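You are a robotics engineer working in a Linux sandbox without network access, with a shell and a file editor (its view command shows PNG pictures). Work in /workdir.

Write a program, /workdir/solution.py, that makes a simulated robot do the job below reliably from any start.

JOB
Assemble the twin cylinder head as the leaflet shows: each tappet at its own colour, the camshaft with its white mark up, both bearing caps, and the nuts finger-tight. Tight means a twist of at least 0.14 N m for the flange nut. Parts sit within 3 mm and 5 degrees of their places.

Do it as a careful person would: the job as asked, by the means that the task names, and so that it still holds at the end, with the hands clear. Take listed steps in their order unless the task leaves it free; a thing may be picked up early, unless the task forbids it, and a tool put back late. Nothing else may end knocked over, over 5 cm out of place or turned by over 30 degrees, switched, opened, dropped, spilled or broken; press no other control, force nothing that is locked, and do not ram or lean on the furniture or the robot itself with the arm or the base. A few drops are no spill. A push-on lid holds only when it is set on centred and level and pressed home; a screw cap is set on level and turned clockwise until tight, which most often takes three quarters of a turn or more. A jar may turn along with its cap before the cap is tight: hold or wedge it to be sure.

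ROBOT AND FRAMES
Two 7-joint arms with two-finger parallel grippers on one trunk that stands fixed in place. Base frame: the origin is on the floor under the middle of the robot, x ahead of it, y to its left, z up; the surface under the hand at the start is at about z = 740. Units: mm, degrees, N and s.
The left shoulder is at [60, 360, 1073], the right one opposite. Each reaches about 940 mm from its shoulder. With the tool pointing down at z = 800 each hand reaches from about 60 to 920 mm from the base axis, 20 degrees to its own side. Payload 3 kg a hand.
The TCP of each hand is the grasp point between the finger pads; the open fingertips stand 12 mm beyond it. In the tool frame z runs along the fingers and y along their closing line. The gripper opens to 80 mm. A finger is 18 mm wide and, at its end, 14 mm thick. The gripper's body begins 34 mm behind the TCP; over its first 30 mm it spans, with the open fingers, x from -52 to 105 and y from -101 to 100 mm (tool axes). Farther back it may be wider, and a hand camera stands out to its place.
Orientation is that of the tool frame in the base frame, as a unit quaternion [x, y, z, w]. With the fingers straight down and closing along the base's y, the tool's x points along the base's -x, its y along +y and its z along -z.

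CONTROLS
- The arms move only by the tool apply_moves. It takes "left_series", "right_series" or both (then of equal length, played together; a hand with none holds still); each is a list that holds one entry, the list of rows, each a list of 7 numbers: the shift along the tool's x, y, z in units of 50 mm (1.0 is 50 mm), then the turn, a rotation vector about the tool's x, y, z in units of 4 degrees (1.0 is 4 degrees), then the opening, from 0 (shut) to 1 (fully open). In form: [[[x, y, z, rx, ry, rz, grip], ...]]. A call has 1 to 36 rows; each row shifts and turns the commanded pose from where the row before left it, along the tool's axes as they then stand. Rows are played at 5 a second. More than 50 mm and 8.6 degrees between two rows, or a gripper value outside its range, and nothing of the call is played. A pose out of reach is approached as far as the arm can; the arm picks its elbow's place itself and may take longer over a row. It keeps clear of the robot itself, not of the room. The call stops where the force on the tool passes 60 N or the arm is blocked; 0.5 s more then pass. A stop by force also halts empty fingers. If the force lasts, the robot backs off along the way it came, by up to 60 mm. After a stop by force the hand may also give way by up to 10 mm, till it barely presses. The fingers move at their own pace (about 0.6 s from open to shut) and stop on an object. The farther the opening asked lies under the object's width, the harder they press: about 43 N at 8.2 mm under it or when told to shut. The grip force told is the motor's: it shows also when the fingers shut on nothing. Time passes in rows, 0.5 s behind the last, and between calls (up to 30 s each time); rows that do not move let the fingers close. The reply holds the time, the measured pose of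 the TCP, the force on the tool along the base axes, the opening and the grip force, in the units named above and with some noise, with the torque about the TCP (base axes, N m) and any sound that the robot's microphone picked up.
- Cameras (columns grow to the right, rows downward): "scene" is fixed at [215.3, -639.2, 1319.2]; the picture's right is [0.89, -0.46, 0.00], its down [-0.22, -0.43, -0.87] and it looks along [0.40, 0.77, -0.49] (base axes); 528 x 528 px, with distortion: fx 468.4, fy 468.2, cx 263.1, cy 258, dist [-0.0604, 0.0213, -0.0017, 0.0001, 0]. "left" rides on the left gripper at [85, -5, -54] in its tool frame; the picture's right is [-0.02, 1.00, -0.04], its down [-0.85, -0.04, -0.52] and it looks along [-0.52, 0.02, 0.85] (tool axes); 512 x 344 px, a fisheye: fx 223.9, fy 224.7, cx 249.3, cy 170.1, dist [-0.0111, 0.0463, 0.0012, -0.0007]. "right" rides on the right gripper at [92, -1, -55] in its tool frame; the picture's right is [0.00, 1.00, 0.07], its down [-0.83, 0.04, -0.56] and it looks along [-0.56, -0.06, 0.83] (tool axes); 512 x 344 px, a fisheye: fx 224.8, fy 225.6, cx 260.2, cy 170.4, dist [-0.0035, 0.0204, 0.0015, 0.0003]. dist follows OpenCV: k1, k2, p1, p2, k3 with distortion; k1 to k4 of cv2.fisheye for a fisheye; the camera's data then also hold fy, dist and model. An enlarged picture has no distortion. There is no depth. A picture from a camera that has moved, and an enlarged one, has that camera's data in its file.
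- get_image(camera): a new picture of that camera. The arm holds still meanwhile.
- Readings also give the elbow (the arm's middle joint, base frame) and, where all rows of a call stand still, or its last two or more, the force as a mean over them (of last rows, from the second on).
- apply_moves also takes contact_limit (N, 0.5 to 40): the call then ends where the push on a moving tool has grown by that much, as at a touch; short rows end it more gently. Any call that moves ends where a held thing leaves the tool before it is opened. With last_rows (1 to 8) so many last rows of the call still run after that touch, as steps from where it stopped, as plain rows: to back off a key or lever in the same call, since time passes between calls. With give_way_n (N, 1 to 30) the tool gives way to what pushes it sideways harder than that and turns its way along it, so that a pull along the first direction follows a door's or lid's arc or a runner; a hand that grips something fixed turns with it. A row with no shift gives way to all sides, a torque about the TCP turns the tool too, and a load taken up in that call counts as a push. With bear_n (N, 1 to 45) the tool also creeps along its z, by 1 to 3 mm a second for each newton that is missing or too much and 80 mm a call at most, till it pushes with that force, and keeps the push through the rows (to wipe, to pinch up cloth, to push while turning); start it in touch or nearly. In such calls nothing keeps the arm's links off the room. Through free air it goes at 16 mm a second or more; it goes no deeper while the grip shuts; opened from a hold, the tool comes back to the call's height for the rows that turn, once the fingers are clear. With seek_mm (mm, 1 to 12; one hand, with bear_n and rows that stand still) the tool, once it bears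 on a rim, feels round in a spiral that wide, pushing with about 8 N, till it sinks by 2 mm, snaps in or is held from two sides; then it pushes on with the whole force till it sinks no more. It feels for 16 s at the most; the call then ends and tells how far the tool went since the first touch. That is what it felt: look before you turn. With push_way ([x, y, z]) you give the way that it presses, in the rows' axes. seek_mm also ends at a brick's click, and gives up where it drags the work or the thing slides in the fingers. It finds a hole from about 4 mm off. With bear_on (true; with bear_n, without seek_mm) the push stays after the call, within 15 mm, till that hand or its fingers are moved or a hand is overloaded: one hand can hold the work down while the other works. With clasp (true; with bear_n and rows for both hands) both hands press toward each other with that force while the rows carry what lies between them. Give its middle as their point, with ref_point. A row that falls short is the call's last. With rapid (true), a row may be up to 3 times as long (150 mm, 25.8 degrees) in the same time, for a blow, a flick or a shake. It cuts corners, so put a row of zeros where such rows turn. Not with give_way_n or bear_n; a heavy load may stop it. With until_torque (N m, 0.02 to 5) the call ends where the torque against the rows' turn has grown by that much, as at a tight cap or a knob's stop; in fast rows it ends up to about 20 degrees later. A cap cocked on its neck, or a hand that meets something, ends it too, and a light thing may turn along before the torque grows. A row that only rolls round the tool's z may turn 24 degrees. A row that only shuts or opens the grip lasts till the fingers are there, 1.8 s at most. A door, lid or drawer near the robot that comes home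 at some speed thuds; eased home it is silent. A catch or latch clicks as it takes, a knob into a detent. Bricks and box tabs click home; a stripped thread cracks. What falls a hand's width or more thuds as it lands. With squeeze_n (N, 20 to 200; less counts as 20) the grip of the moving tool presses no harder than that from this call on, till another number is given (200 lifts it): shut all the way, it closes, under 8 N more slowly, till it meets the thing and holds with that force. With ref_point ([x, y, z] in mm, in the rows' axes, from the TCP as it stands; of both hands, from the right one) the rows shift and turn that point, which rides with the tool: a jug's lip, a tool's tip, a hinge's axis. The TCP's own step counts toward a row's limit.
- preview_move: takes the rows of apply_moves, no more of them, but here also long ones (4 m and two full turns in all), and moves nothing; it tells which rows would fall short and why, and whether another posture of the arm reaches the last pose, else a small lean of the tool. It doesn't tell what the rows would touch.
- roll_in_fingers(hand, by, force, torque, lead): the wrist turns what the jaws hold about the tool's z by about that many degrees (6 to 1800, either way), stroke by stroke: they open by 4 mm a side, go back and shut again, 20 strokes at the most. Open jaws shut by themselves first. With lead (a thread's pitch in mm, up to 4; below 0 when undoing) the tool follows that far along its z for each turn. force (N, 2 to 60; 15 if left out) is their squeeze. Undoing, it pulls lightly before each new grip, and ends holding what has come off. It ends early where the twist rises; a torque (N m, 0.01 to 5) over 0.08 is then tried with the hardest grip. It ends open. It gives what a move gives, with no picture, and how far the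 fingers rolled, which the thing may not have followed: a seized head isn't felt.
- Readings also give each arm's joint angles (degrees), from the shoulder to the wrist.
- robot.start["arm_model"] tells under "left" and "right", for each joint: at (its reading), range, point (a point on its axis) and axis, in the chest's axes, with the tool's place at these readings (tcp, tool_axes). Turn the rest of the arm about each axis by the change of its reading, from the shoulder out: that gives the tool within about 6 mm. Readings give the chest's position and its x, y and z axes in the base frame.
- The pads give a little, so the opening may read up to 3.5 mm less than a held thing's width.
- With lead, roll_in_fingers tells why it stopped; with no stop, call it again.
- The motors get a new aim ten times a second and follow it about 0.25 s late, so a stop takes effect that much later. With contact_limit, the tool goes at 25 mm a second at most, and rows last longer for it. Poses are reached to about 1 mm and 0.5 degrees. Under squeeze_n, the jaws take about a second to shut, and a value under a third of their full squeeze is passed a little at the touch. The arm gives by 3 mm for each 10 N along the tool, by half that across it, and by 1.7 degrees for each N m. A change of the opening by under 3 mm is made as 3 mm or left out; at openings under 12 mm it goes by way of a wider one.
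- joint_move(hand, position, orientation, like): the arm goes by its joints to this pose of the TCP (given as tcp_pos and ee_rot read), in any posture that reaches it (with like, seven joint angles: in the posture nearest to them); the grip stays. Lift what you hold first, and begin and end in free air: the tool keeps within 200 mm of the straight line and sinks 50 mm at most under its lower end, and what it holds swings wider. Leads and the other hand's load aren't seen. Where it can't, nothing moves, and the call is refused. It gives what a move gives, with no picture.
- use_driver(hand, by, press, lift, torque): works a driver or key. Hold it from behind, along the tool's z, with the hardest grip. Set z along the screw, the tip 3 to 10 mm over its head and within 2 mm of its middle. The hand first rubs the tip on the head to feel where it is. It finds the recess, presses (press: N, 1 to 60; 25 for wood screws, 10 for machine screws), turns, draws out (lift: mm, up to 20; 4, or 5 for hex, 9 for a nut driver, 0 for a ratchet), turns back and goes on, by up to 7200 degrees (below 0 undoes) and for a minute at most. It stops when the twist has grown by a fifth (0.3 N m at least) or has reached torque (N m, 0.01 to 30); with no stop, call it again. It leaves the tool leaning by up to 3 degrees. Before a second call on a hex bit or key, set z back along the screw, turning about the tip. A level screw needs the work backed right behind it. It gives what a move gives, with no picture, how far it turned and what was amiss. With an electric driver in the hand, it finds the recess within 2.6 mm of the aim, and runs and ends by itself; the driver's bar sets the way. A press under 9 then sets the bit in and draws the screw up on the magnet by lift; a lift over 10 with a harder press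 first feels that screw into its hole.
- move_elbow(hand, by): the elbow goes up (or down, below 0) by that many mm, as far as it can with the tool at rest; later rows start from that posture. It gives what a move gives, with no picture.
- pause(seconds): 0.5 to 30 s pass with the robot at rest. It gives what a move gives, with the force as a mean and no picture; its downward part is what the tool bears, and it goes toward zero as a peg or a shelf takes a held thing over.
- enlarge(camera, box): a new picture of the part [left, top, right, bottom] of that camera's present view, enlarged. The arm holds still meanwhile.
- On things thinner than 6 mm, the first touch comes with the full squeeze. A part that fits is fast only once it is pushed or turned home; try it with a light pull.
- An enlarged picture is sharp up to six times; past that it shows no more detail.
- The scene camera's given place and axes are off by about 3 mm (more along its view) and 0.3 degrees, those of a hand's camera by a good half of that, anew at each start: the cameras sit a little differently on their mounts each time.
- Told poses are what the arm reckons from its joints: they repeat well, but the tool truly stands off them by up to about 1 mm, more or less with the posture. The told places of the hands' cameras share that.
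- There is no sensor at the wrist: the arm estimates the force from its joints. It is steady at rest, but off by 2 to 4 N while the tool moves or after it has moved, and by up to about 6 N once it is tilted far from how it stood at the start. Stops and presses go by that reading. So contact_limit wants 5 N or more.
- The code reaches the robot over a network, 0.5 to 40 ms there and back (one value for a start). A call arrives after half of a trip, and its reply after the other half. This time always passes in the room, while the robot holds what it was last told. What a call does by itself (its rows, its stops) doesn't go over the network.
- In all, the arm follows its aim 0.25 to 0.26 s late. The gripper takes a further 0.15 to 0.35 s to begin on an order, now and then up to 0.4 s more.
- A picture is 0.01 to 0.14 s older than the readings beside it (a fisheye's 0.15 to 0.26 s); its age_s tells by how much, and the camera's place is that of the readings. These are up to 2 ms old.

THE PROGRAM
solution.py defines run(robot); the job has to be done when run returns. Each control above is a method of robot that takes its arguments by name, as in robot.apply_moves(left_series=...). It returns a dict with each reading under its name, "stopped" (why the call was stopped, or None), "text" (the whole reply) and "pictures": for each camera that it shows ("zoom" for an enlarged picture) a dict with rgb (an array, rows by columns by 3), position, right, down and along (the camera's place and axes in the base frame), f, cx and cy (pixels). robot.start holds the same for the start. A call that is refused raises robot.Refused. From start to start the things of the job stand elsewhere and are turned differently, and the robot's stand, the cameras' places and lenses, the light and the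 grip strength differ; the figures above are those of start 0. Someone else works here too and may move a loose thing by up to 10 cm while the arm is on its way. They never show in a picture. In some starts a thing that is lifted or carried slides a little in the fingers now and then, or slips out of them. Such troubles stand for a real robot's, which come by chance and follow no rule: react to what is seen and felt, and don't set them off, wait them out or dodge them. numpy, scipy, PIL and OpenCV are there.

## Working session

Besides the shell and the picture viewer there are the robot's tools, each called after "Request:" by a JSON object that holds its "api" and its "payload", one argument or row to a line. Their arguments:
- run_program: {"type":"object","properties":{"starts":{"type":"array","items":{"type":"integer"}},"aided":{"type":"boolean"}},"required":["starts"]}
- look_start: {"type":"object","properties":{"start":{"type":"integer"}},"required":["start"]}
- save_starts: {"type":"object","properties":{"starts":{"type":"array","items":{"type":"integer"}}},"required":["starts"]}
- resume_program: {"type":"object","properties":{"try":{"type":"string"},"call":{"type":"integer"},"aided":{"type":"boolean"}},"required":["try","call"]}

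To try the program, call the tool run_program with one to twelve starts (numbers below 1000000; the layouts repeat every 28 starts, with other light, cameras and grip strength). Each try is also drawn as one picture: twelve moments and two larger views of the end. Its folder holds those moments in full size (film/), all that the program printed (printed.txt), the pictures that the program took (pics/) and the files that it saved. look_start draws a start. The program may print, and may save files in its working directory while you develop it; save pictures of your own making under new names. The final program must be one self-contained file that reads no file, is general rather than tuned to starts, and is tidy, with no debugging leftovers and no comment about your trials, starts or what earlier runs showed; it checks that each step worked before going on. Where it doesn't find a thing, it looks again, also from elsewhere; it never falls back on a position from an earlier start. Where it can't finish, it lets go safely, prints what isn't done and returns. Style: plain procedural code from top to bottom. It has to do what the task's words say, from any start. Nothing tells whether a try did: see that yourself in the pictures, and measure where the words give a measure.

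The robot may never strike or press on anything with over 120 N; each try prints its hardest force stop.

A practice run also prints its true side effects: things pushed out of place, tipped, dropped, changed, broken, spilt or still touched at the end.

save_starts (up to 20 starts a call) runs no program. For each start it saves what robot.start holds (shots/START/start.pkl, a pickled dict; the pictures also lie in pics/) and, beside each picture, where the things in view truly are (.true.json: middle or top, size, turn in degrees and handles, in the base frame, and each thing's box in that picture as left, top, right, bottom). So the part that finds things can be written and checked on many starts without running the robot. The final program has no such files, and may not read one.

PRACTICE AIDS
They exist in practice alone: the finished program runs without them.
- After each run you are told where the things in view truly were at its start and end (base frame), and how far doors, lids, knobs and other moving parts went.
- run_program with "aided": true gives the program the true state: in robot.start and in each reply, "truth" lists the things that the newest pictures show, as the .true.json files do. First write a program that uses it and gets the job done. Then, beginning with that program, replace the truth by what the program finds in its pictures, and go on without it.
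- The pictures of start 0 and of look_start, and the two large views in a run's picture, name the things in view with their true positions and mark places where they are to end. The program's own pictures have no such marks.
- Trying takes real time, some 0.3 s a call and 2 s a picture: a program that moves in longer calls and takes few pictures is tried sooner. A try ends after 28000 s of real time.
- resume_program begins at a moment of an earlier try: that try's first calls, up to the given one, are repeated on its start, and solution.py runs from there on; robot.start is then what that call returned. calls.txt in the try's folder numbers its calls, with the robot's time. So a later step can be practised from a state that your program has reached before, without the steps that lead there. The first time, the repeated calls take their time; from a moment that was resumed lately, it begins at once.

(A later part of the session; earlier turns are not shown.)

```bash
cd /workdir && cat src/h_handle.py
```

```text
# ---------------------------------------------------------------- handling a part


def views_of(world, arm, part, pose):
    """Close pictures of a part; the camshaft needs two."""
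    if part.kind == "camshaft":
        return [picture(world, arm, apply(pose, (x * world.scale, 0, 0)), 58, part) for x in (-95, 45)]
    return [picture(world, arm, pose[:3, 3], np.linalg.norm(part.model["corners"], axis=1).max() + 14, part)]


def look_again(world, arm, part):
    """Measure a loose part from close by; one that is no longer there is forgotten."""
    views, pose = views_of(world, arm, part, part.pose), part.pose
    if part.kind != "camshaft":
        foot = np.r_[pose[:2, 3], apply(pose, part.model["corners"])[:, 2].min()]
        _, pose = identify({part.kind: part.model}, views[0], foot, 10) or (None, pose)
    pose = refit(part, pose, views, (3, 3, 1, 1, 1, 4))
    if pose is None or not looks_right(part.kind, part.model, pose, views[0]):
        print(f"A {part.kind} does not show where it was seen before.")
        forget(world, part, doubtful=True)
        return False
    either_way = part.kind == "tappet" and tappet_end(part.model, pose, views[0])[1] is None
    part.pose = end_for_end(pose) if either_way and pose[:3, 2] @ part.pose[:3, 2] < 0 else pose
    part.colour = tappet_colour(part, views[0])
    return True


def holds(arm):
    """Whether there is still something between the shut fingers."""
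    return arm.gap > 5


def measure_held(world, arm):
    """See how the part sits in the fingers; tells whether it shows there.

    One picture tells little about depth, so that is measured only if the part has slid.
    """
    if not holds(arm):
        return False
    views = views_of(world, arm, arm.part, arm.tool @ arm.held)
    tool = views[0]["tool"]
    expected = tool @ arm.held
    x, _, z = (arm.held - arm.mount)[:3, 3]
    axes = (tool @ frame(pitch=np.degrees(np.arctan2(x, z))))[:3, :3]
    pose = refit(arm.part, expected, views, (3, 1, 3, 1.9, 5, 1.9), axes)
    if pose is None:
        return False
    if abs((pose - expected)[:3, 3] @ axes[:, 0]) < 1 and angle_between(pose[:3, 2], expected[:3, 2]) < 3:
        pose, _ = fit(arm.part.model, shifted(pose, (expected - pose)[:3, 3]), views,
                      (1, 1, 0.15, 0.5, 0.5, 0.5), (2, 1, 1), axes)
    arm.held = inverse(tool) @ pose
    return True


def let_go(arm, rise=35):
    """Open the fingers a little and lift them off; a cap that stands on an edge is nudged over first."""
    part, arm.part = arm.part, None
    part.pose = arm.tool @ arm.held
    set_fingers(arm, arm.gap + 8)
    if part.kind == "cap" and part.pose[2, 2] < 0.7:
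        move(arm, shifted(arm.aim, -20 * unit(part.pose[:3, 2] * (1, 1, 0))), 3, contact_limit=8)
    withdraw(arm, drawn_back(arm.aim, rise))


def shut_on(world, grip):
    """Shut the fingers; tells whether they hold the part, turned into line or as it lay.

    Where the camera has failed to make the part out before, a gap of the right width has to do.
    """
    arm, part = grip.arm, grip.part
    set_fingers(arm, 0)
    arm.gripped_at = arm.tool
    for pose in (grip.tool @ grip.held, part.pose):
        arm.part, arm.held = part, inverse(arm.tool) @ pose
        arm.held[1, 3] = (inverse(grip.tool) @ pose)[1, 3]
        excess = arm.gap - span(part.model, arm.held)
        if excess < 3.5 and (measure_held(world, arm) or excess > -5 and distrust(world, arm, grip.tool)):
            return True
    arm.part = None
    set_fingers(arm, grip.opening)
    return False


def pick(world, parts, seat):
    """Grip one of the parts; gives the arm that holds it, or None."""
    grip = plan_grip(world, parts, seat)
    for _ in range(3):
        if grip is None:
            return None
        arm, part, hover = grip.arm, grip.part, drawn_back(grip.tool)
        arm.opening = grip.opening
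        if not (travel(world, arm, hover) and look_again(world, arm, part) and part.colour in (seat.colour, None)):
            break
        grip = plan_grip(world, [part], seat)
        if grip is None or grip.arm is not arm or turn_between(hover, grip.tool) > 45:
            continue
        arm.opening = grip.opening
        if travel(world, arm, drawn_back(grip.tool)):
            arrived = move_exactly(arm, grip.tool, 7, 0.9) or distance(arm.tool, grip.tool) < 1.5
            if arrived and shut_on(world, grip):
                return arm
        withdraw(arm, drawn_back(grip.tool))
        break
    world.failures.append((arm, drawn_back(hover, -HOVER)))
    return None


def places_to_set_down(world, arm, seat):
    """Poses of the hand that lay its part on free table, or the camshaft on its rest, with their costs."""
    part, options = arm.part, []
    body = body_of(arm, arm.gap + 8)
    if part.kind == "camshaft" and world.rest is not None:
        options += [(-20, world.rest @ frame((0, 0, REST_Z * world.scale), yaw, 0, roll) @ inverse(arm.held))
                    for yaw in (0, 180) for roll in range(0, 360, 10)]
    free = CELL * ndimage.distance_transform_edt(ndimage.binary_closing(world.bare))[::6, ::6]
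    free -= np.linalg.norm(part.model["corners"], axis=1).max()
    spots = [(3 + max(0, 70 - room) / 10 + np.linalg.norm(spot[:2] - arm.tool[:2, 3]) / 150
              + 4 * max(strain(hand, tool_frame(spot + world.table * UP)) for hand in world.arms), spot)
             for spot, room in zip(GRID[::6, ::6][free > 25], free[free > 25])]
    for yaw in range(0, 360, 30):
        tool = tool_frame(world.table * UP, yaw, *table_lean(part.kind, arm.held))
        lowest = min(apply(tool @ arm.held, part.model["corners"])[:, 2].min(), apply(tool, body)[:, 2].min() - 2)
        options += [(cost, shifted(tool, spot + (world.table - lowest) * UP)) for cost, spot in spots]
    aligned = part.kind == "camshaft"
    return [(cost + 5 * strain(arm, tool) + turn_between(arm.aim, tool) / 90 + distrust(world, arm, tool)
             + aligned * turn_between(tool @ arm.held, seat.poses[0]) / 3, tool)
            for cost, tool in options if strain(arm, tool) < 1]


def set_down(world, arm, seat):
    """Lay the part down as near upright as can be, else back where it lay, unless it has slipped out.

    Either way it is then looked for anew.
    """
    part = arm.part
    part.pose = arm.tool @ arm.held
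    body = body_of(arm, arm.gap + 8)
    others = [(other.model, other.pose) for other in world.parts if other is not part]
    tools = (tool for _, tool in sorted(places_to_set_down(world, arm, seat), key=lambda option: option[0])
             if room_for(world, arm, body, tool) > 3
             and clearance(apply(tool @ arm.held, part.model["edges"][:, :3]), others, 40) > 30)
    for tool in itertools.chain(itertools.islice(tools, 0, 60, 5), [arm.gripped_at]):
        if holds(arm) and can_follow(world, arm, tool) and travel(world, arm, shifted(tool, 35 * UP)):
            move(arm, tool, 4, contact_limit=8)
            if distance(arm.tool, tool) < 12:
                let_go(arm, HOVER)
                break
    if arm.part and holds(arm):
        raise RuntimeError(f"there is no place to lay the {part.kind} down")
    print(f"A {part.kind}", "has slipped out of the fingers." if arm.part else "was laid down for a new grip.")
    arm.part = None
    world.failures.append((arm, arm.gripped_at))
    forget(world, part)


def drag_clear(world, arm):
    """Pull the camshaft lengthwise out from beside the head, so that its middle can be gripped.

    Where a lobe catches on something, the hand steps aside, one way and then the other.
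    """
    part = arm.part
    way = unit((arm.aim - part.pose)[:3, 3] * (1, 1, 0))
    goal = shifted(arm.aim, 110 * way)
    for aside in (0, 10, -20):
        step = aside * np.cross(UP, way) + 4 * UP
        goal = shifted(goal, step)
        move(arm, shifted(arm.aim, step), 4, contact_limit=15)
        if move(arm, goal, 4, contact_limit=15):
            break
    let_go(arm, HOVER)
    forget(world, part)


def locate_head(world, arm, seat):
    """How far the head stands off its known place, as this camera sees it from here."""
    point = seat.poses[0][:3, 3]
    view = picture(world, arm, point, 120 if seat.kind == "camshaft" else 70)
    pose, score = fit(world.models["head"], world.head, [view], (1.5, 1.5, 1.5, 0.2, 0.2, 0.3), (3, 1.5, 1),
                      pivot=point)
    return pose @ inverse(world.head) if score > 0.25 else np.eye(4)


def line_up(world, arm, seat):
    """Bring the held part right over its seat; gives the hand's pose that would seat it, or None."""
    lift = (ENTRY[seat.kind] * world.scale + 8) * UP
    offset = None
    for _ in range(5):
        _, seated = plan_seating(world, arm, arm.part, arm.held, seat)
        if seated is None:
            return None
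        goal = (np.eye(4) if offset is None else offset) @ seated @ inverse(arm.held)
        hover = shifted(goal, lift)
        if offset is not None and distance(arm.tool, hover) < 12 and turn_between(arm.tool, hover) < 4:
            move_exactly(arm, shifted(hover, -4 * UP))
            seat.offset = offset
            return goal if holds(arm) else None
        if can_follow(world, arm, goal) and travel(world, arm, shifted(hover, 4 * UP)) and measure_held(world, arm):
            offset = locate_head(world, arm, seat)
            continue
        if holds(arm):
            world.failures.append((arm, goal))
        if not measure_held(world, arm):
            return None
    return None


def lower_in(world, arm, seat, goal):
    """Lower the part as far as the fingers have room; tells whether its seat now guides it."""
    body, guided = body_of(arm, arm.gap + 8), GUIDED[seat.kind] * world.scale
    lifts = np.arange(7 * world.scale if seat.kind == "nut" else -0.5, guided - 1, 0.5)
    margin = 4.5 if seat.kind == "cap" else 1.5
    lift = next((lift for lift in lifts if room_for(world, arm, body, shifted(goal, lift * UP)) > margin), lifts[-1])
    if not move(arm, shifted(goal, lift * UP), 3, contact_limit=9) and arm.tool[2, 3] > goal[2, 3] + guided:
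        move(arm, at_height(arm.aim, goal[2, 3] + lift), 1.5, contact_limit=12)
    if seat.kind != "camshaft" and arm.tool[2, 3] > goal[2, 3] + guided and holds(arm):
        play(arm, [arm.aim] * 3, bear_n=8, seek_mm=3, push_way=(-arm.aim[2, :3]).tolist())
    return holds(arm) and arm.tool[2, 3] < goal[2, 3] + guided


def see_camshaft(world, part, place):
    """The pose of the camshaft in its bearings, seen from above, or None."""
    arm = go_and_see(world, place[:3, 3] + 260 * UP, place[:3, 3])
    view = picture(world, arm, apply(place, SHAFT_MIDDLE), 150, part)
    pose, score = fit_camshaft(part.model, place, view)
    if score < 0.33:
        return None
    return refit(part, shifted(pose, (place - pose)[:3, 3]), [view], (1, 1, 0.5, 1.9, 1.9, 1))


def see_small_part(world, arm, part, place):
    """The pose of a part that is somewhere between its seat and where it was let go, or None."""
    views = views_of(world, arm, part, blend(place, part.pose, 0.5))
    poses = (refit(part, at_height(place, z), views, (0.2, 0.2, 3, 1.9, 1.9, 1.9))
             for z in np.arange(place[2, 3] + 2, part.pose[2, 3] + 8, 6))
    return next((pose for pose in poses if pose is not None), None)


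def seat_error(world, arm, part, seat):
    """Look at a part in its seat; gives how high it stands and how far it is tilted, or None."""
    place = seat.offset @ min(seat.poses, key=lambda pose: turn_between(pose, part.pose))
    pose = see_camshaft(world, part, place) if part.kind == "camshaft" else see_small_part(world, arm, part, place)
    if pose is None:
        return None
    part.pose = pose
    return pose[2, 3] - place[2, 3], angle_between(pose[:3, 2], place[:3, 2])


def is_home(error):
    return error is not None and error[0] < 2 and error[1] < 4.5


def press_home(arm, part):
    """Push on the top of a part with the shut fingers."""
    start = arm.aim
    set_fingers(arm, 0)
    move(arm, shifted(start, (part.pose - start)[:3, 3] * (1, 1, 0)), 5, contact_limit=8)
    move(arm, at_height(arm.aim, part.pose[2, 3] - ENTRY[part.kind] / 2), 3, contact_limit=15)
    withdraw(arm, at_height(arm.aim, start[2, 3]))
    set_fingers(arm, 40)


def insert(world, arm, seat):
    """Put the held part into its seat and let go; tells whether that came about."""
    for _ in range(3):
        goal = line_up(world, arm, seat)
        if goal is None:
            return False
        if lower_in(world, arm, seat, goal):
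            let_go(arm)
            return True
        move(arm, at_height(arm.aim, goal[2, 3] + ENTRY[seat.kind] + 12), 4)
        world.failures.append((arm, goal))
    return False


def sits_well(world, arm, part, seat):
    """Check a part that was let go in its seat, and press it home if it stands high."""
    error = seat_error(world, arm, part, seat)
    if error and error[0] > 2:
        press_home(arm, part)
        error = seat_error(world, arm, part, seat)
    if error is None:
        forget(world, part)
    return is_home(error)


def stand_over_nut(world, nut):
    """Bring a hand over a nut, its pads facing two flats and its wrist free to turn; gives that arm.

    The hand stands upright unless the nut is too far away for that.
    """
    options, tips = [], nut.pose[:3, 3] + 23 * UP
    for arm, yaw, pitch in itertools.product(world.arms, range(-5, 355, 60), (0, -18, 18)):
        tool = tool_frame(tips, heading(nut.pose) + yaw, pitch) @ frame(-TIPS)
        effort = max(strain(arm, swung(tool, -turn, tips)) for turn in (0, 30, 60 if pitch else 90))
        detour = abs(to_polar(arm, tool) - stance(arm))[3] / 90 + distance(arm.aim, tool) / 150
        cost = 4 * effort + 20 * (effort > 1.08) + abs(pitch) / 2 + detour + distrust(world, arm, tool)
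        options.append((cost, arm, tool))
    for _, arm, tool in sorted(options, key=lambda option: option[0]):
        arm.opening = 24.0
        if can_follow(world, arm, tool) and travel(world, arm, tool):
            return arm
    raise RuntimeError("no hand gets to a nut to turn it")


def run_down(arm):
    """Roll the nut between the fingers until its twist rises."""
    for _ in range(3):
        reply = arm.robot.roll_in_fingers(hand=arm.hand, by=900, lead=LEAD, torque=0.18)
        note(arm, reply, resync=True)
        if reply["stopped"]:
            return


def twist_home(arm):
    """Turn a nut with the hardest grip, flat by flat and once round at most; tells whether it came to a stand.

    The torque reading is too coarse for so light a twist. But the nut's corners wedge the pads apart
    only once it takes all that the fingers can give, which is well over 0.14 N m.
    """
    start = arm.aim
    for stroke in range(1, 7):
        set_fingers(arm, 0)
        gaps = [arm.gap]
        while gaps[-1] < min(gaps) + 0.65 and len(gaps) <= 10:
            play(arm, [swung(arm.aim, -turn, apply(arm.aim, TIPS)) for turn in (2, 4, 6, 6)])
            gaps.append(arm.gap)
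        set_fingers(arm, 24)
        if gaps[-1] >= min(gaps) + 0.65:
            return True
        if not move_exactly(arm, shifted(start, -stroke * LEAD / 6 * UP)):
            break
    return False


def tighten(world, arm, nut, seat, snug=False):
    """Run a nut down its stud, unless it is snug already, and twist it home; false if it has left the stud."""
    tight = False
    for _ in range(12):
        seat.offset = locate_head(world, arm, seat)
        error = seat_error(world, arm, nut, seat)
        if error is None:
            forget(world, nut)
            return False
        if tight and is_home(error):
            return True
        arm = stand_over_nut(world, nut)
        hover, stud = arm.aim, locate_head(world, arm, seat) @ seat.poses[0]
        leans = angle_between(hover[:3, 2], -UP) > 9
        tips = np.r_[stud[:2, 3], nut.pose[2, 3] - (2 if leans else 3) * world.scale]
        if not move_exactly(arm, shifted(hover, tips - apply(hover, TIPS))):
            world.failures.append((arm, hover))
        elif snug or leans:
            snug, tight = False, twist_home(arm)
        else:
            run_down(arm)
            snug, tight = True, False
        withdraw(arm, at_height(arm.aim, hover[2, 3]))
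    raise RuntimeError("a nut does not come tight")


def loose_parts(world, seat):
    """The loose parts for this seat, else tappets that hide their colour; failing both, all is surveyed afresh."""
    for _ in range(3):
        if seat.kind in missing(world):
            survey(world)
        loose = [part for part in world.parts if part.kind == seat.kind and not part.seated]
        for colour in (seat.colour, None):
            if any(part.colour == colour for part in loose):
                return [part for part in loose if part.colour == colour]
        world.parts = [part for part in world.parts if part.seated]
    raise RuntimeError(f"a {seat.kind} is nowhere to be seen or cannot be gripped where it lies")


def install(world, seat):
    """Fetch a part for a seat and fit it, starting over whenever a step fails."""
    world.failures, world.doubts = [], []
    for _ in range(30):
        arm = pick(world, loose_parts(world, seat), seat)
        if arm is None:
            continue
        part = arm.part
        if by_the_end(arm.held):
            drag_clear(world, arm)
        elif not insert(world, arm, seat):
            set_down(world, arm, seat)
        elif (tighten if seat.kind == "nut" else sits_well)(world, arm, part, seat):
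            seat.part, seat.done, part.seated = part, True, True
            return
    raise RuntimeError(f"a {seat.kind} does not go into its place")
```

```bash
cd /workdir && cat src/e_motion.py
```

```text
# ---------------------------------------------------------------- the arms and their cameras

REACH = 705  # from the shoulder to the wrist, with the elbow still a little bent


def read_tool(reading, hand):
    pose = frame(reading[hand + "_tcp_pos"])
    pose[:3, :3] = Rotation.from_quat(reading[hand + "_ee_rot"]).as_matrix()
    return pose


def new_arm(robot, hand):
    """An arm's state: aim is the pose it was last told, tool the one it reached.

    sense is the way its last joint turns the hand, twist the middle of that joint's range.
    """
    start, joints = robot.start, robot.start["arm_model"][hand]
    tool, lens = read_tool(start, hand), make_view(robot.get_image(camera=hand)["pictures"][hand])
    shoulder = start["chest position"] + np.array(joints["point"][0]) @ np.array(start["chest axes"])
    sense = -np.sign(np.dot(joints["axis"][6], joints["tool_axes"][2]))
    return SimpleNamespace(
        robot=robot, hand=hand, shoulder=shoulder, sense=sense, twist=sense * np.mean(joints["range"][6]),
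        aim=tool, tool=tool, joints=start[hand + "_joint angles"], opening=80.0, gap=80.0,
        part=None, held=None, gripped_at=None, parking=tool_frame(shoulder + (270, 160 * np.sign(shoulder[1]), 50)),
        lens=lens, gains=1.0, told_mount=inverse(tool) @ lens["pose"], mount=inverse(tool) @ lens["pose"])


def note(arm, reply, resync=False):
    """Take in a reply. The aim is drawn toward the reached place, so the next move makes up the miss."""
    arm.tool = read_tool(reply, arm.hand)
    arm.joints, arm.gap = reply[arm.hand + "_joint angles"], reply[arm.hand + "_finger_gap"]
    if arm.opening == 0 and "left the tool" in (reply["stopped"] or ""):
        arm.gap = 0.0
    arrived = not reply["stopped"] and distance(arm.tool, arm.aim) < 9 and turn_between(arm.tool, arm.aim) < 2.2
    arm.aim = shifted(arm.aim, 0.6 * (arm.tool - arm.aim)[:3, 3]) if arrived and not resync else arm.tool
    return arrived


def rows_through(arm, poses):
    """The argument of apply_moves that leads through these poses."""
    rows = []
    for before, after in zip([arm.aim] + poses, poses):
        step = inverse(before) @ after
        turn = Rotation.from_matrix(step[:3, :3]).as_rotvec(degrees=True)
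        rows.append(np.r_[step[:3, 3] / 50, turn / 4, arm.opening / 80].tolist())
    return {arm.hand + "_series": [rows]}


def play(arm, poses, **options):
    """Move through the poses, one a row; tells whether the hand got to the last."""
    for first in range(0, len(poses), 36):
        batch = poses[first:first + 36]
        reply = arm.robot.apply_moves(**rows_through(arm, batch), **options)
        arm.aim = batch[-1]
        if not note(arm, reply):
            return False
    return True


def rows_for(start, goal, step):
    """How many rows a move takes at this many mm a row."""
    return max(distance(start, goal) / step, turn_between(start, goal) / 8)


def eased(rows):
    """Fractions of a move, one a row, so that it starts and ends gently."""
    count = max(1, int(np.ceil(1.5 * rows)))
    share = np.arange(1, count + 1) / count
    return share ** 2 * (3 - 2 * share)


def line(start, goal, step):
    return [blend(start, goal, part) for part in eased(rows_for(start, goal, step))]


def move(arm, goal, step=20, **options):
    """Move in a straight line; tells whether the hand got there."""
    return play(arm, line(arm.aim, goal, step) + [goal], **options)


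def move_exactly(arm, goal, step=4, tolerance=0.45):
    """Move with a light touch, and again until the hand stands right; false if it met something."""
    for _ in range(4):
        if not move(arm, goal, step, contact_limit=9):
            return False
        if np.linalg.norm((goal - arm.tool)[:3, 3] * (1, 1, 0.5)) < tolerance:
            break
    return True


def withdraw(arm, goal):
    """Lift the hand away from the work, in a second go if a part that settles has ended the first."""
    if not move(arm, goal, 8):
        move(arm, goal, 8)


def set_fingers(arm, opening):
    arm.opening = float(np.clip(opening, 0, 80))
    play(arm, [arm.aim] * 3)


def to_polar(arm, pose):
    """Azimuth, radius and height about the shoulder, and the tool's twist, pitch and roll."""
    x, y, _ = pose[:3, 3] - arm.shoulder
    azimuth = np.degrees(np.arctan2(y, x))
    yaw = np.degrees(np.arctan2(-pose[0, 1], pose[1, 1]))
    return np.array([azimuth, np.hypot(x, y), pose[2, 3], arm.twist + wrap(yaw - azimuth - arm.twist),
                     *lean_for(pose[2, :3])])


def stance(arm):
    """The hand's present polar place, its twist counted the way that the last joint has gone."""
    polar, turned = to_polar(arm, arm.aim), arm.sense * arm.joints[6]
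    polar[3] = turned + wrap(polar[3] - turned)
    return polar


def from_polar(arm, polar):
    azimuth, radius, z, twist, pitch, roll = polar
    return tool_frame(apply(frame(arm.shoulder * (1, 1, 0), azimuth), (radius, 0, z)), azimuth + twist, pitch, roll)


def lean_for(direction):
    """The pitch and roll at which this direction of the tool points up."""
    x, y, z = direction
    return np.degrees([np.arctan2(x, -z), np.arcsin(np.clip(y, -1, 1))])


def wrist_points(arm, pose):
    """The middle of the wrist, then more points inside its housing and the forearm."""
    behind = pose[:3, 3] - 207 * pose[:3, 2]
    forearm = unit(unit((behind - arm.shoulder) * (1, 1, 0)) - 0.9 * UP)
    outward = unit(forearm - pose[:3, 2] * (forearm @ pose[:3, 2]))
    axes = np.array([outward, np.cross(outward, pose[:3, 2]), forearm])
    return behind - block((88,), (0, 40, 80), (0, 60, 120)) @ axes


def strain(arm, pose):
    """0 where the arm stands at ease, 1 and more where it cannot reach."""
    x, y, _ = pose[:3, 3] - 207 * pose[:3, 2] - arm.shoulder
    twist = wrap(np.degrees(np.arctan2(-pose[0, 1], pose[1, 1]) - np.arctan2(y, x)) - arm.twist)
    wrist = wrist_points(arm, pose)[0] - arm.shoulder
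    nearest = np.linalg.norm(np.r_[wrist[:2], max(wrist[2], 0)])
    return max(0.0, 1 + (np.linalg.norm(wrist) - REACH) / 75, (290 - nearest) / 60, (abs(twist) - 110) / 42)


def sweep(arm, stops, step):
    """A smooth way through polar places, which keeps the wrist within its range."""
    poses = [from_polar(arm, stop) for stop in stops]
    rows = np.cumsum([0] + [rows_for(start, goal, step) + 1e-6 for start, goal in zip(poses, poses[1:])])
    return [from_polar(arm, [np.interp(part * rows[-1], rows, column) for column in stops.T])
            for part in eased(rows[-1])]


def known_things(world, without=None):
    """The models and poses of all that is known and not in a hand."""
    held = [arm.part for arm in world.arms] + [without]
    return world.fixtures + [(part.model, part.pose) for part in world.parts
                             if not any(part is other for other in held)]


def clearance(points, things, limit=25):
    """The least room between the points and the things, up to a limit."""
    for model, pose in things:
        local = apply(inverse(pose), points)
        local = local[within(local, model["corners"], limit)]
        for solid in model["solids"] if len(local) else ():
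            near = local[within(local, solid["corners"], max(limit, 0))]
            if len(near):
                limit = min(limit, (near @ solid["planes"][:, :3].T + solid["planes"][:, 3]).max(1).min())
    return limit


def within(points, corners, margin):
    return ((points > corners.min(0) - margin) & (points < corners.max(0) + margin)).all(1)


def room_for(world, arm, points, pose, without=None, limit=10):
    """The room that the wrist and these points of the hand have at a pose; none if they reach the table."""
    for cloud, radius in ((apply(pose, points), 0), (wrist_points(arm, pose), 62)):
        if cloud[:, 2].min() - radius < world.table + 1:
            return 0
        limit = clearance(cloud, known_things(world, without), limit + radius) - radius
    return limit


def body_of(arm, opening):
    return hand_points(arm.mount, opening)


def climb(world, arm, body, stops):
    """For each polar place in turn, the height that clears everything up to there."""
    heights = [world.table + 75]
    for stop in stops:
        z = max(heights[-1], stop[2])
        while room_for(world, arm, body, at_height(from_polar(arm, stop), z), limit=20) < 18:
            z += 10
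        heights.append(z)
    return np.array(heights[1:])


def route(world, arm, goal):
    """A low way up, over everything and down to the goal, and how many of its poses are well clear."""
    first, last = stance(arm), to_polar(arm, goal)
    stops = np.linspace(first, last, 2 + int(distance(arm.aim, goal) / 25 + np.abs(last - first)[3:].sum() / 15))
    body = body_of(arm, max(arm.gap, arm.opening))
    if arm.part:
        body = np.vstack([body, apply(arm.held, arm.part.model["edges"][:, :3])])
        stops[:, 2] = stops[:, 2].min()
    for stop in stops[1:-1]:
        stop[1] -= max(0, np.linalg.norm(wrist_points(arm, from_polar(arm, stop))[0] - arm.shoulder) - REACH)
    heights = np.minimum(climb(world, arm, body, stops), climb(world, arm, body, stops[::-1])[::-1])
    stops[:, 2] = ndimage.grey_dilation(heights, structure=-20.0 * np.maximum(abs(np.arange(-15, 16)) - 1, 0))
    step = 22 if arm.part else 38
    up = line(arm.aim, from_polar(arm, stops[0]), step) + sweep(arm, stops, step)
    down = line(up[-1], goal, step)
    clear = list(itertools.takewhile(lambda pose: room_for(world, arm, body, pose) > 9, down))
    return up + down, len(up + clear)


def travel(world, arm, goal):
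    """Follow the route to the goal, feeling the way where room is short; tells whether the hand got there."""
    way, clear = route(world, arm, goal)
    if not play(arm, way[:clear] + [way[clear - 1]]):
        return False
    return clear == len(way) or move(arm, goal, 8, contact_limit=12)


def make_way(world, arm):
    """Park every hand but this one, in a second go if the first falls short."""
    for other in world.arms * 2:
        if other is not arm and distance(other.aim, other.parking) > 30:
            travel(world, other, other.parking)


def can_follow(world, arm, goal):
    """Park the other hand and ask whether this one can travel to the goal."""
    make_way(world, arm)
    way, _ = route(world, arm, goal)
    try:
        reply = arm.robot.preview_move(**rows_through(arm, way[::-(len(way) // 36 + 1)][::-1]))
    except arm.robot.Refused:
        return False
    return not any("fall short" in key for key in reply)


def picture(world, arm, point, radius, without=None):
    """An enlarged view of the room round a point; what else is known may hide things in it."""
    ball = point + radius * unit(shell((-1, 1), (-1, 1), (-1, 1), 0.5))
    pixels = project(dict(arm.lens, pose=arm.tool @ arm.mount), ball)
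    middle, (height, _, _) = arm.lens["cx"], arm.lens["rgb"].shape
    low = np.clip(pixels.min(0), (middle - 210, 0), (middle + 190, height - 20))
    high = np.clip(pixels.max(0), low + 20, (middle + 210, height))
    reply = arm.robot.enlarge(camera=arm.hand, box=[int(value) for value in (*low, *high)])
    view = make_view(reply["pictures"]["zoom"], arm.gains)
    view["tool"] = view["pose"] @ inverse(arm.told_mount)
    view["pose"] = view["tool"] @ arm.mount
    view["fingers"] = [(finger_model(arm.gap), view["tool"])]
    view["screens"] = view["fingers"] + known_things(world, without)
    if arm.part and arm.part is not without:
        view["screens"].append((arm.part.model, view["tool"] @ arm.held))
    return view


def calibrate_camera(world, arm):
    """Find the camera's colour cast and where it truly sits from how it sees the white hand."""
    arm.gains = white_balance(picture(world, arm, arm.tool[:3, 3], 56)["rgb"])
    for opening in (80, 60, 40):
        set_fingers(arm, opening)
        view = dict(picture(world, arm, arm.tool[:3, 3], opening / 2 + 16), pose=arm.mount, screens=[])
        error, score = fit(finger_model(arm.gap), np.eye(4), [view], (3, 3, 3, 0.05, 0.05, 0.05),
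                           (5, 3, 1.5, 0.8), pivot=arm.mount[:3, 3])
        if score > 0.7:
            arm.mount = inverse(error) @ arm.mount
            return


def go_and_see(world, eye, target, arms=None):
    """Bring a camera as near to the eye point as an arm allows, facing the target; gives that arm."""
    options = []
    for arm, back, yaw, pitch in itertools.product(arms or world.arms, (0, -60, 60, -120, 120, 200, 300, 400),
                                                   range(-180, 180, 20), (0, 12, 24)):
        place = eye - back * unit((eye - arm.shoulder) * (1, 1, 0))
        pose = tool_frame(place, yaw, pitch) @ frame(-arm.mount[:3, 3])
        askew = angle_between(target - place, pose[:3, :3] @ (-0.36, 0, 0.93))
        effort = strain(arm, pose)
        if effort < 0.9:
            switch = distance(arm.aim, arm.parking) < 30
            cost = abs(back) / 20 + (askew / 12) ** 2 + 2 * effort + turn_between(arm.parking, pose) / 50 + switch
            options.append((cost, arm, pose))
    options = ((arm, pose) for _, arm, pose in sorted(options, key=lambda option: option[0])
               if room_for(world, arm, body_of(arm, 80), pose, limit=25) > 20)
    for arm, pose in itertools.islice(options, 0, 40, 4):
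        arm.opening = 80.0
        if can_follow(world, arm, pose) and travel(world, arm, pose):
            return arm
    raise RuntimeError("no hand gets to where it could see the work")
```

```bash
cd /workdir && cat src/a_geometry.py && cat src/b_models.py && cat w/x12.py && cat w/lg.sh
```

```text
"""Assemble the twin cylinder head: tappets, camshaft, bearing caps, nuts.

Things are found by laying the edges of small solid models over the pictures of the hand
cameras. Each part is measured where it lies, again in the fingers and once more in its
seat; one that is lost on the way is looked for anew. The job itself stands at the end.
Lengths are in mm, angles in degrees, poses are 4 x 4 matrices.
"""
import itertools
from types import SimpleNamespace

import cv2
import numpy as np
from scipy import ndimage
from scipy.spatial import ConvexHull
from scipy.spatial.transform import Rotation

# ---------------------------------------------------------------- geometry

UP = np.array([0.0, 0.0, 1.0])


def unit(v):
    return v / (np.linalg.norm(v, axis=-1, keepdims=True) + 1e-12)


def wrap(angle, period=360):
    return (angle + period / 2) % period - period / 2


def frame(position=(0, 0, 0), yaw=0, pitch=0, roll=0):
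    pose = np.eye(4)
    pose[:3, :3] = Rotation.from_euler("ZYX", [yaw, pitch, roll], degrees=True).as_matrix()
    pose[:3, 3] = position
    return pose


def apply(pose, points):
    return np.asarray(points, float) @ pose[:3, :3].T + pose[:3, 3]


def inverse(pose):
    return np.linalg.inv(pose)


def shifted(pose, by):
    pose = pose.copy()
    pose[:3, 3] += by
    return pose


def at_height(pose, z):
    return shifted(pose, (z - pose[2, 3]) * UP)


def swung(pose, yaw, centre):
    """The pose after a turn about the vertical through a centre."""
    return frame(centre, yaw) @ frame(-centre) @ pose


def end_for_end(pose):
    return swung(pose, 180, pose[:3, 3])


def heading(pose):
    return np.degrees(np.arctan2(pose[1, 0], pose[0, 0]))


def angle_between(a, b):
    return np.degrees(np.arccos(np.clip(unit(a) @ unit(b), -1, 1)))


def turn_between(a, b):
    return np.degrees(np.arccos(np.clip((np.sum(a[:3, :3] * b[:3, :3]) - 1) / 2, -1, 1)))


def distance(a, b):
    return np.linalg.norm(a[:3, 3] - b[:3, 3])


def magnified(pose, factor, centre):
    """The pose, and the scale that it carries, blown up about a centre."""
    return frame(centre) @ np.diag([factor, factor, factor, 1]) @ frame(-centre) @ pose


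def blend(start, goal, part):
    """The pose that lies this part of the way from start to goal."""
    turn = Rotation.from_matrix(start[:3, :3].T @ goal[:3, :3]).as_rotvec()
    pose = shifted(start, part * (goal - start)[:3, 3])
    pose[:3, :3] = start[:3, :3] @ Rotation.from_rotvec(part * turn).as_matrix()
    return pose


def tool_frame(position, yaw=0, pitch=0, roll=0):
    """A hand with its fingers down; pitch leans it about the closing line, camera up."""
    return frame(position, yaw, 0, roll) @ frame(pitch=pitch + 180)


# ---------------------------------------------------------------- models
# Sizes are nominal; the scale of the whole set is measured on the head.
# The head's frame lies on the table: x runs along the bores, y away from the colour patches.

COLOURS = ("red", "yellow", "green", "blue")
BORE_X = (-60, -20, 20, 60)
SADDLE_X, STUD_Y = 95, 28
PLATE_Z, FLOOR_Z, RIM_Z, BORE_Z, SADDLE_Z, STUD_Z = 6, 77, 89.1, 92, 116.7, 150.4
TAPPET_HEIGHT, CAP_HEIGHT, NUT_HEIGHT, REST_Z = 26, 18, 14, 32
SHAFT_MIDDLE = np.array([-14.0, 0.0, 0.0])
TIPS = np.array([0.0, 0.0, 12.0])  # between the fingertips, in the tool's frame


def ring(radius, z, x=0, y=0, count=32, phase=0):
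    a = np.radians(phase + np.arange(count) * 360 / count)
    return np.c_[x + radius * np.cos(a), y + radius * np.sin(a), np.full(count, z)]


def lathe(profile, x=0, y=0, count=32):
    """Points of a turned body, from pairs of radius and height."""
    return np.vstack([ring(radius, z, x, y, count) for radius, z in profile])


def block(xs, ys, zs):
    return np.array(list(itertools.product(xs, ys, zs)), float)


def lattice(xs, ys, zs, step):
    axes = [np.linspace(low, high, 1 + int(np.ceil(abs(high - low) / step))) for low, high in (xs, ys, zs)]
    return np.stack(np.meshgrid(*axes, indexing="ij"), -1)


def line_samples(a, b, step, normals, crisp, darker=(0, 0, 0), sunk=0):
    """Rows of: point, tangent, two face normals, way to the darker side, crisp, sunk."""
    a, b = np.array(a, float), np.array(b, float)
    count = max(1, round(np.linalg.norm(b - a) / step))
    return [np.r_[a + (b - a) * (i + 0.5) / count, unit(b - a), normals[0], normals[1],
                  darker, crisp, sunk] for i in range(count)]


def marking(corners, normal, step, dark=0, sunk=0, closed=True):
    """An outline on a face; dark is 1 if its inside is darker and -1 if it is lighter."""
    corners = np.array(corners, float)
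    rows = []
    for a, b in zip(corners, np.roll(corners, -1, 0)[:None if closed else -1]):
        inward = corners.mean(0) - (a + b) / 2
        rows += line_samples(a, b, step, (normal, normal), 1, dark * unit(inward), sunk)
    return rows


def build(clouds, step, markings=(), plain=()):
    """A model of convex solids; the plain ones only hide things and give no edges."""
    rows, solids = list(markings), []
    for index, cloud in enumerate(list(clouds) + list(plain)):
        hull = ConvexHull(cloud)
        solids.append({"planes": np.unique(hull.equations.round(4), axis=0),
                       "corners": cloud[hull.vertices]})
        if index >= len(clouds):
            continue
        for face, others in enumerate(hull.neighbors):
            for k, other in enumerate(others):
                normals = hull.equations[[face, other], :3]
                a, b = cloud[np.delete(hull.simplices[face], k)]
                bend = normals[0] @ normals[1]
                if face < other and bend < 0.9995:
                    rows += line_samples(a, b, step, normals, bend < 0.85)
    return {"solids": solids, "edges": np.array(rows),
            "corners": np.vstack([solid["corners"] for solid in solids])}


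def scaled(model, scale):
    edges = model["edges"].copy()
    edges[:, :3] *= scale
    solids = [{"planes": solid["planes"] * [1, 1, 1, scale], "corners": solid["corners"] * scale}
              for solid in model["solids"]]
    return {"solids": solids, "edges": edges, "corners": model["corners"] * scale}


def tappet_model():
    top = TAPPET_HEIGHT / 2
    body = lathe([(13.9, -top), (14.95, 1.05 - top), (14.95, top - 0.7), (14.3, top)])
    return build([body], 3, marking(ring(12.8, top + 0.1), UP, 3))


def nut_model():
    top = NUT_HEIGHT / 2
    hexagon = np.vstack([lathe([(7.5, 2 - top), (7.5, top - 1.3)], count=6), ring(6.2, top, count=24)])
    flange = lathe([(8.75, -top), (8.75, 1.4 - top), (8.2, 2 - top)], count=24)
    holes = (marking(ring(4.35, top - 0.65, count=24), UP, 2, 1, 0.65)
             + marking(ring(4.35, 0.65 - top, count=24), -UP, 2, 1, 0.65))
    return build([hexagon, flange], 2, holes)


def cap_model():
    top = CAP_HEIGHT / 2
    profile = [(10, -top), (10, top - 1.4), (8.6, top)]
    bosses = [lathe(profile, y=y, count=24) for y in (-STUD_Y, STUD_Y)]
    marks = [edge for edge in build(bosses, 3)["edges"] if abs(edge[1]) > STUD_Y]
    for y, side in itertools.product((-STUD_Y, STUD_Y), (-1, 1)):
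        marks += marking(ring(4.4, side * (top - 1.5), y=y, count=20), side * UP, 3, 1, 1.5)
    a = np.radians(np.arange(0, 181, 15))
    for side in (-1, 1):
        across = np.array([side, 0.0, 0.0])
        arch = np.c_[np.full(len(a), side * 10), 12.3 * np.cos(a), 12.3 * np.sin(a) - top]
        marks += marking(arch, across, 3, closed=False)
        marks += line_samples((side * 10, -STUD_Y, top), (side * 10, STUD_Y, top), 3, (across, UP), 1)
        marks += line_samples((-10, side * 12.3, -top), (10, side * 12.3, -top), 3, (-UP, -UP), 1)
        for end in (-1, 1):
            marks += line_samples((side * 10, end * 12.3, -top), (side * 10, end * STUD_Y, -top),
                                  3, (across, -UP), 1)
    return build([], 3, marks, bosses + [block((-10, 10), (-STUD_Y, STUD_Y), (-top, top))])


def camshaft_model():
    """x runs along the shaft, away from the disc; the white mark is up."""
    profiles = [[(10.4, -130), (10.4, 110.5), (9, 112)],
                [(19, -140), (20.8, -138), (20.8, -132), (19, -130)]]
    profiles += [[(11.9, x - 9.5), (11.9, x + 9.5)] for x in (-SADDLE_X, SADDLE_X)]
    profiles += [[(13.7, x - 3.2), (15.2, x - 1.7), (15.2, x + 1.7), (13.7, x + 3.2)]
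                 for x in (-SADDLE_X - 14.5, -SADDLE_X + 14.5)]
    clouds = [lathe(profile, count=24)[:, [2, 0, 1]] for profile in profiles]
    lobe = np.vstack([lathe([(radius, -6.15), (radius, 6.15)], y=lift, count=24)
                      for radius, lift in ((13.4, 0), (11.2, 8.8))])[:, [2, 0, 1]]
    clouds += [apply(frame((x, 0, 0), roll=roll), lobe) for x, roll in zip(BORE_X, (77, -31, 31, -77))]
    mark = [(-140, -3.2, 20.9), (-129.6, -3.2, 20.9), (-129.6, 3.2, 20.9), (-140, 3.2, 20.9)]
    return build(clouds, 4, marking(mark, UP, 1.5, -1))


def rest_model():
    """The camshaft's wooden rest."""
    clouds = [block((-110, 110), (-22, 22), (0, 6))]
    for x, side in itertools.product((-SADDLE_X, SADDLE_X), (-1, 1)):
        section = [(0, 6), (22, 6), (22, 30.7), (15.7, 30.7), (0, 15)]
        clouds.append(np.array([(x + dx, side * y, z) for dx in (-8, 8) for y, z in section], float))
    return build(clouds, 5)


def head_model():
    plate = block((-150, 150), (-85, 85), (0, PLATE_Z))
    marks, clouds = marking(plate[[1, 3, 7, 5]], UP, 12), []
    plain = [plate, block((-115, 115), (-62, 62), (PLATE_Z, FLOOR_Z)), block((-70, 70), (-68, 68), (28, 68))]
    plain += [block((x - 4, x + 4), (-82, 82), (44, 52)) for x in (-63, -17, 17, 63)]
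    for side in (-1, 1):
        plain += [block((-115, 115), (side * 55, side * 62), (FLOOR_Z, RIM_Z)),
                  block((side * 109, side * 115), (-62, 62), (FLOOR_Z, RIM_Z))]
        plain += [lathe([(6, PLATE_Z), (6, PLATE_Z + 5)], side * 140, y, 6) for y in (-75, 75)]
    for x in BORE_X:
        plain.append(lathe([(20, FLOOR_Z), (20, BORE_Z)], x, count=16))
        marks += marking(ring(20, BORE_Z, x), UP, 5, -1) + marking(ring(15.15, BORE_Z - 1.4, x), UP, 5, 1, 1.4)
        marks += marking([(x - 11, -61, RIM_Z), (x - 11, -54.5, RIM_Z), (x + 11, -54.5, RIM_Z),
                          (x + 11, -61, RIM_Z)], UP, 2.5, closed=False)
    for x, y in itertools.product((-78, 0, 78), (-43, 43)):
        marks += marking(ring(4.2, FLOOR_Z + 0.8, x, y, 20), UP, 3, 1)
    for x, side in itertools.product((-SADDLE_X, SADDLE_X), (-1, 1)):
        clouds += [block((x - 10.1, x + 10.1), (side * 12.1, side * 38), (FLOOR_Z, SADDLE_Z)),
                   lathe([(3.8, SADDLE_Z), (3.8, STUD_Z - 1.5), (2.9, STUD_Z)], x, side * STUD_Y, 16)]
        plain.append(block((x - 10, x + 10), (0, side * 13), (FLOOR_Z, SADDLE_Z - 12)))
    return build(clouds, 4, marks, plain)


def leaflet_model(margin=0):
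    """A wedge that holds the leaflet and its stand, from the middle of its foot."""
    section = [(1 - margin, 0), (154, 265 + margin), (160 + margin, 265 + margin), (195 + margin, 0)]
    wedge = np.array([(side * (210 + margin), y, z) for side in (-1, 1) for y, z in section], float)
    sheet = [(-210, 0, 1), (210, 0, 1), (210, 148.5, 258), (-210, 148.5, 258)]
    return build([], 8, marking(sheet, (0, -0.87, 0.5), 8, -1), [wedge])


def finger_model(gap):
    """Both fingers and the palm in the tool's frame, with the edges of the black pads."""
    front, back = np.array([1.0, 0, 0]), np.array([0, 0, -1.0])
    marks, plain = [], [block((-24, 24), (-101, 101), (-100, -34))]
    for side in (-1, 1):
        y = side * (gap / 2 + np.array([0, 8.2, 9.5, 15, 18, 26]))
        plain += [block((-9, 9), y[[0, 3]], (-5, 12)),
                  np.vstack([block((-9, 9), y[[1, 3]], (-5,)), block((-10, 10), y[[4, 5]], (-21,))]),
                  block((-10, 10), y[[3, 5]], (-34, -21))]
        marks += line_samples((9, y[2], -4), (9, y[2], 8), 0.7, (front, front), 1, (0, -side, 0))
        marks += line_samples((8, y[1], -5), (-7, y[1], -5), 1.5, (back, back), 1, (0, -side, 0), 0.3)
        marks += line_samples((9, y[0] + side, -5), (9, y[1] - side, -5), 0.4, (front, front), 1, back)
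    return build([], 1, marks, plain)


def shell(xs, ys, zs, step):
    """Points on the faces of a box."""
    points = lattice(xs, ys, zs, step)
    inner = np.zeros(points.shape[:3], bool)
    inner[1:-1, 1:-1, 1:-1] = True
    return points[~inner]


def hand_points(mount, gap):
    """Points all over the fingers, palm, wrist and camera, in the tool's frame."""
    finger = np.vstack([shell((-9, 9), (1, 15), (-5, 12), 4), shell((-10, 10), (13, 21), (-13, -13), 4),
                        shell((-10, 10), (15, 26), (-30, -21), 5)]) + (0, gap / 2, 0)
    return np.vstack([finger, finger * (1, -1, 1),
                      shell((-22, 22), (-102, 102), (-40, -34), 6),
                      shell((-26, 26), (-102, 102), (-62, -48), 7),
                      shell((-32, 32), (-104, 104), (-100, -75), 13),
                      shell((-54, -32), (-22, 22), (-86, -46), 7),
                      shell((-44, -30), (-22, 22), (-40, -40), 7),
                      apply(mount, shell((-18, 18), (-15, 15), (-15, 15), 7)) + (2, 0, -13),
                      shell((35, 75), (-15, 15), (-125, -80), 15),
                      lathe([(46, -105), (50, -130), (65, -155), (70, -200), (70, -260)], count=24)])




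_install = install
def install(world, seat):
    if seat.kind in ('tappet', 'nut'): return
    rng = _D.setdefault('rng', np.random.default_rng(int(world.head[0, 3] * 100)))
    if seat.kind == 'cap':
        arm = None
        while arm is None: arm = pick(world, loose_parts(world, seat), seat)
        part = arm.part
        p = to_polar(arm, arm.aim); p[2] += rng.uniform(85, 100); move(arm, at_height(arm.aim, p[2]))
        for _ in range(30):
            p[4] = rng.uniform(0, 15); p[5] = rng.choice([-1, 1]) * rng.uniform(45, 62)
            if room_for(world, arm, body_of(arm, 80), from_polar(arm, p)) > 9 and strain(arm, from_polar(arm, p)) < .8:
                move(arm, from_polar(arm, p)); break
        arm.part = None; set_fingers(arm, 80); move(arm, from_polar(arm, p * (1, 1, 1, 1, 0, 0))); arm.robot.pause(seconds=2); forget(world, part)
        T = [t for t in arm.robot.get_image(camera=arm.hand).get('truth', []) if 'cap' in t['name']]
        _log('FORCED DROP', part.kind); print('dropped', [t.get('tilt') for t in T])
    _install(world, seat)
#!/bin/bash
# lg.sh run from to
awk -v a=$2 -v b=$3 '$1>=a && $1<=b' /workdir/runs/$1/debug.txt | grep -v "<install\|<insert\|  insert \|<go_and" | sed -e 's/np.float64//g; s/apply_moves //; s/.contact_limit.: /cl/; s/ None False//; s/  */ /g; s/\[\]$//' | cut -c1-${4:-170}
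```

```bash
cd /workdir && ls runs/058_start396/ | head -20; w/lg.sh 058_start396 380 393 220; echo; awk '$1>=384 && $1<=392' runs/058_start396/joints.txt; echo; w/lg.sh 058_start396 464 472 220; awk '$1>=465 && $1<=472' runs/058_start396/joints.txt; echo; w/lg.sh 058_start412 496 503 220;  awk '$1>=496 && $1<=503' runs/058_start412/joints.txt
```

```text
bare.png
calls.txt
debug.txt
film
film.png
joints.txt
o0003.jpg
o0005.jpg
o0006.jpg
o0008.jpg
o0012.jpg
o0016.jpg
o0017.jpg
o0020.jpg
o0021.jpg
o0024.jpg
o0025.jpg
o0028.jpg
o0029.jpg
o0032.jpg
 380 714 travel right P([351.5 197.9 809.7] y57.6 t180.0) -> True 
 382 719 shut 18.4 66.3
 383 719 refit cap 0.75 (([0.26,0.08,-0.51]),([0.21,-0.11,0.32]))
 383 719 measure_held right -> True 
 383 719 <pick -> right [4.0s]
 383 719 line_up right seat
 383 719 <line_up -> None 
 383 719 set_down right seat
 385 723 travel right P([340. 160. 796.2] y60.0 t153.0) -> True 
 386 727 * {cl8} [339.7, 159.9, 760.9] F [0.2, 2.4, 2.1] gap 18.4 
 388 731 * {cl8} [353.2, 151.9, 760.5] F [-5.9, 7.5, 0.6] gap 26.5 
 389 734 ! short right [-15.35 7.21 -4.56] 1.3 [40.8, 34.0, 13.4, 113.7, 30.4, 42.0, -33.0] 
 390 735 * {} [364.1, 143.9, 811.7] F [-3.2, 1.5, -1.5] gap 26.2 ['stops so far: 1, the hardest at 61 N', 'stopped in row 5 (right hand): the force on the tool passed its limit at 61 N (the readings are from after the st
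 390 735 forget {cap P([327.2 142.9 756.9] y149.2 t63.0) False None} -> None 
 390 735 <set_down -> None 
 390 735 survey 
 390 735 go_and_see [ 327.21 142.86 1155.67] [327.21 142.86 735.67]
 392 739 travel right P([ 383.9 141. 1074.8] y-0.0 t156.0) -> True 


 465 883 travel left P([340. 160. 799.4] y-120.0 t144.3) -> True 
 466 887 * {cl8} [340.4, 160.6, 764.8] F [3.6, -0.4, 1.1] gap 18.4 ['stops so far: 1, the hardest at 61 N']
 468 891 * {cl8} [357.6, 150.3, 764.2] F [2.5, 1.0, 0.3] gap 26.5 ['stops so far: 1, the hardest at 61 N']
 469 894 ! short left [-13.9 8.03 -7.87] 4.3 [64.6, 20.5, -20.7, 137.7, -15.3, 56.9, -74.2] ['stops so far: 1, the hardest at 61 N']
 470 895 * {} [368.8, 142.8, 811.3] F [1.3, -1.0, -0.4] gap 26.5 ['stops so far: 2, the hardest at 72 N', 'stopped in row 4 (left hand): the force on the tool passed its limit at 72 N (the readings are from after the sto
 470 895 forget {cap P([349.2 182.3 758.5] y149.8 t63.3) False None} -> None 
 470 895 <set_down -> None 
 470 895 survey 
 470 895 go_and_see [ 349.21 182.3 1155.67] [349.21 182.3 735.67]
 472 902 travel left P([ 407. 185.1 1074.2] y-0.0 t156.0) -> True 

 496 985 travel right P([700. -80. 803.4] y180.0 t137.6) -> True 
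 497 989 * {cl8} [700.3, -79.6, 768.6] F [-0.6, 1.8, -1.2] gap 19.2 
 499 993 * {cl8} [699.4, -60.0, 768.3] F [-1.5, -0.1, -0.6] gap 27.4 
 500 996 ! short right [ 2.08 -15.75 -10.17] 3.4 [162.4, -80.1, -108.5, 95.2, -122.5, 88.2, -109.1] 
 501 998 * {} [698.6, -46.3, 813.7] F [-2.7, 0.3, -2.5] gap 27.4 ['stops so far: 1, the hardest at 61 N', 'stopped in row 5 (right hand): the force on the tool passed its limit at 61 N (the readings are from after the st
 501 998 forget {cap P([727.2 -82.6 761.7] y90.7 t62.8) False None} -> None 
 501 998 <set_down -> None 
 501 998 survey 
 501 998 go_and_see [ 727.17 -82.64 1154.27] [727.17 -82.64 734.27]
 503 1001 travel right P([ 678.5 -46. 1073.2] y140.0 t156.0) -> True 
```

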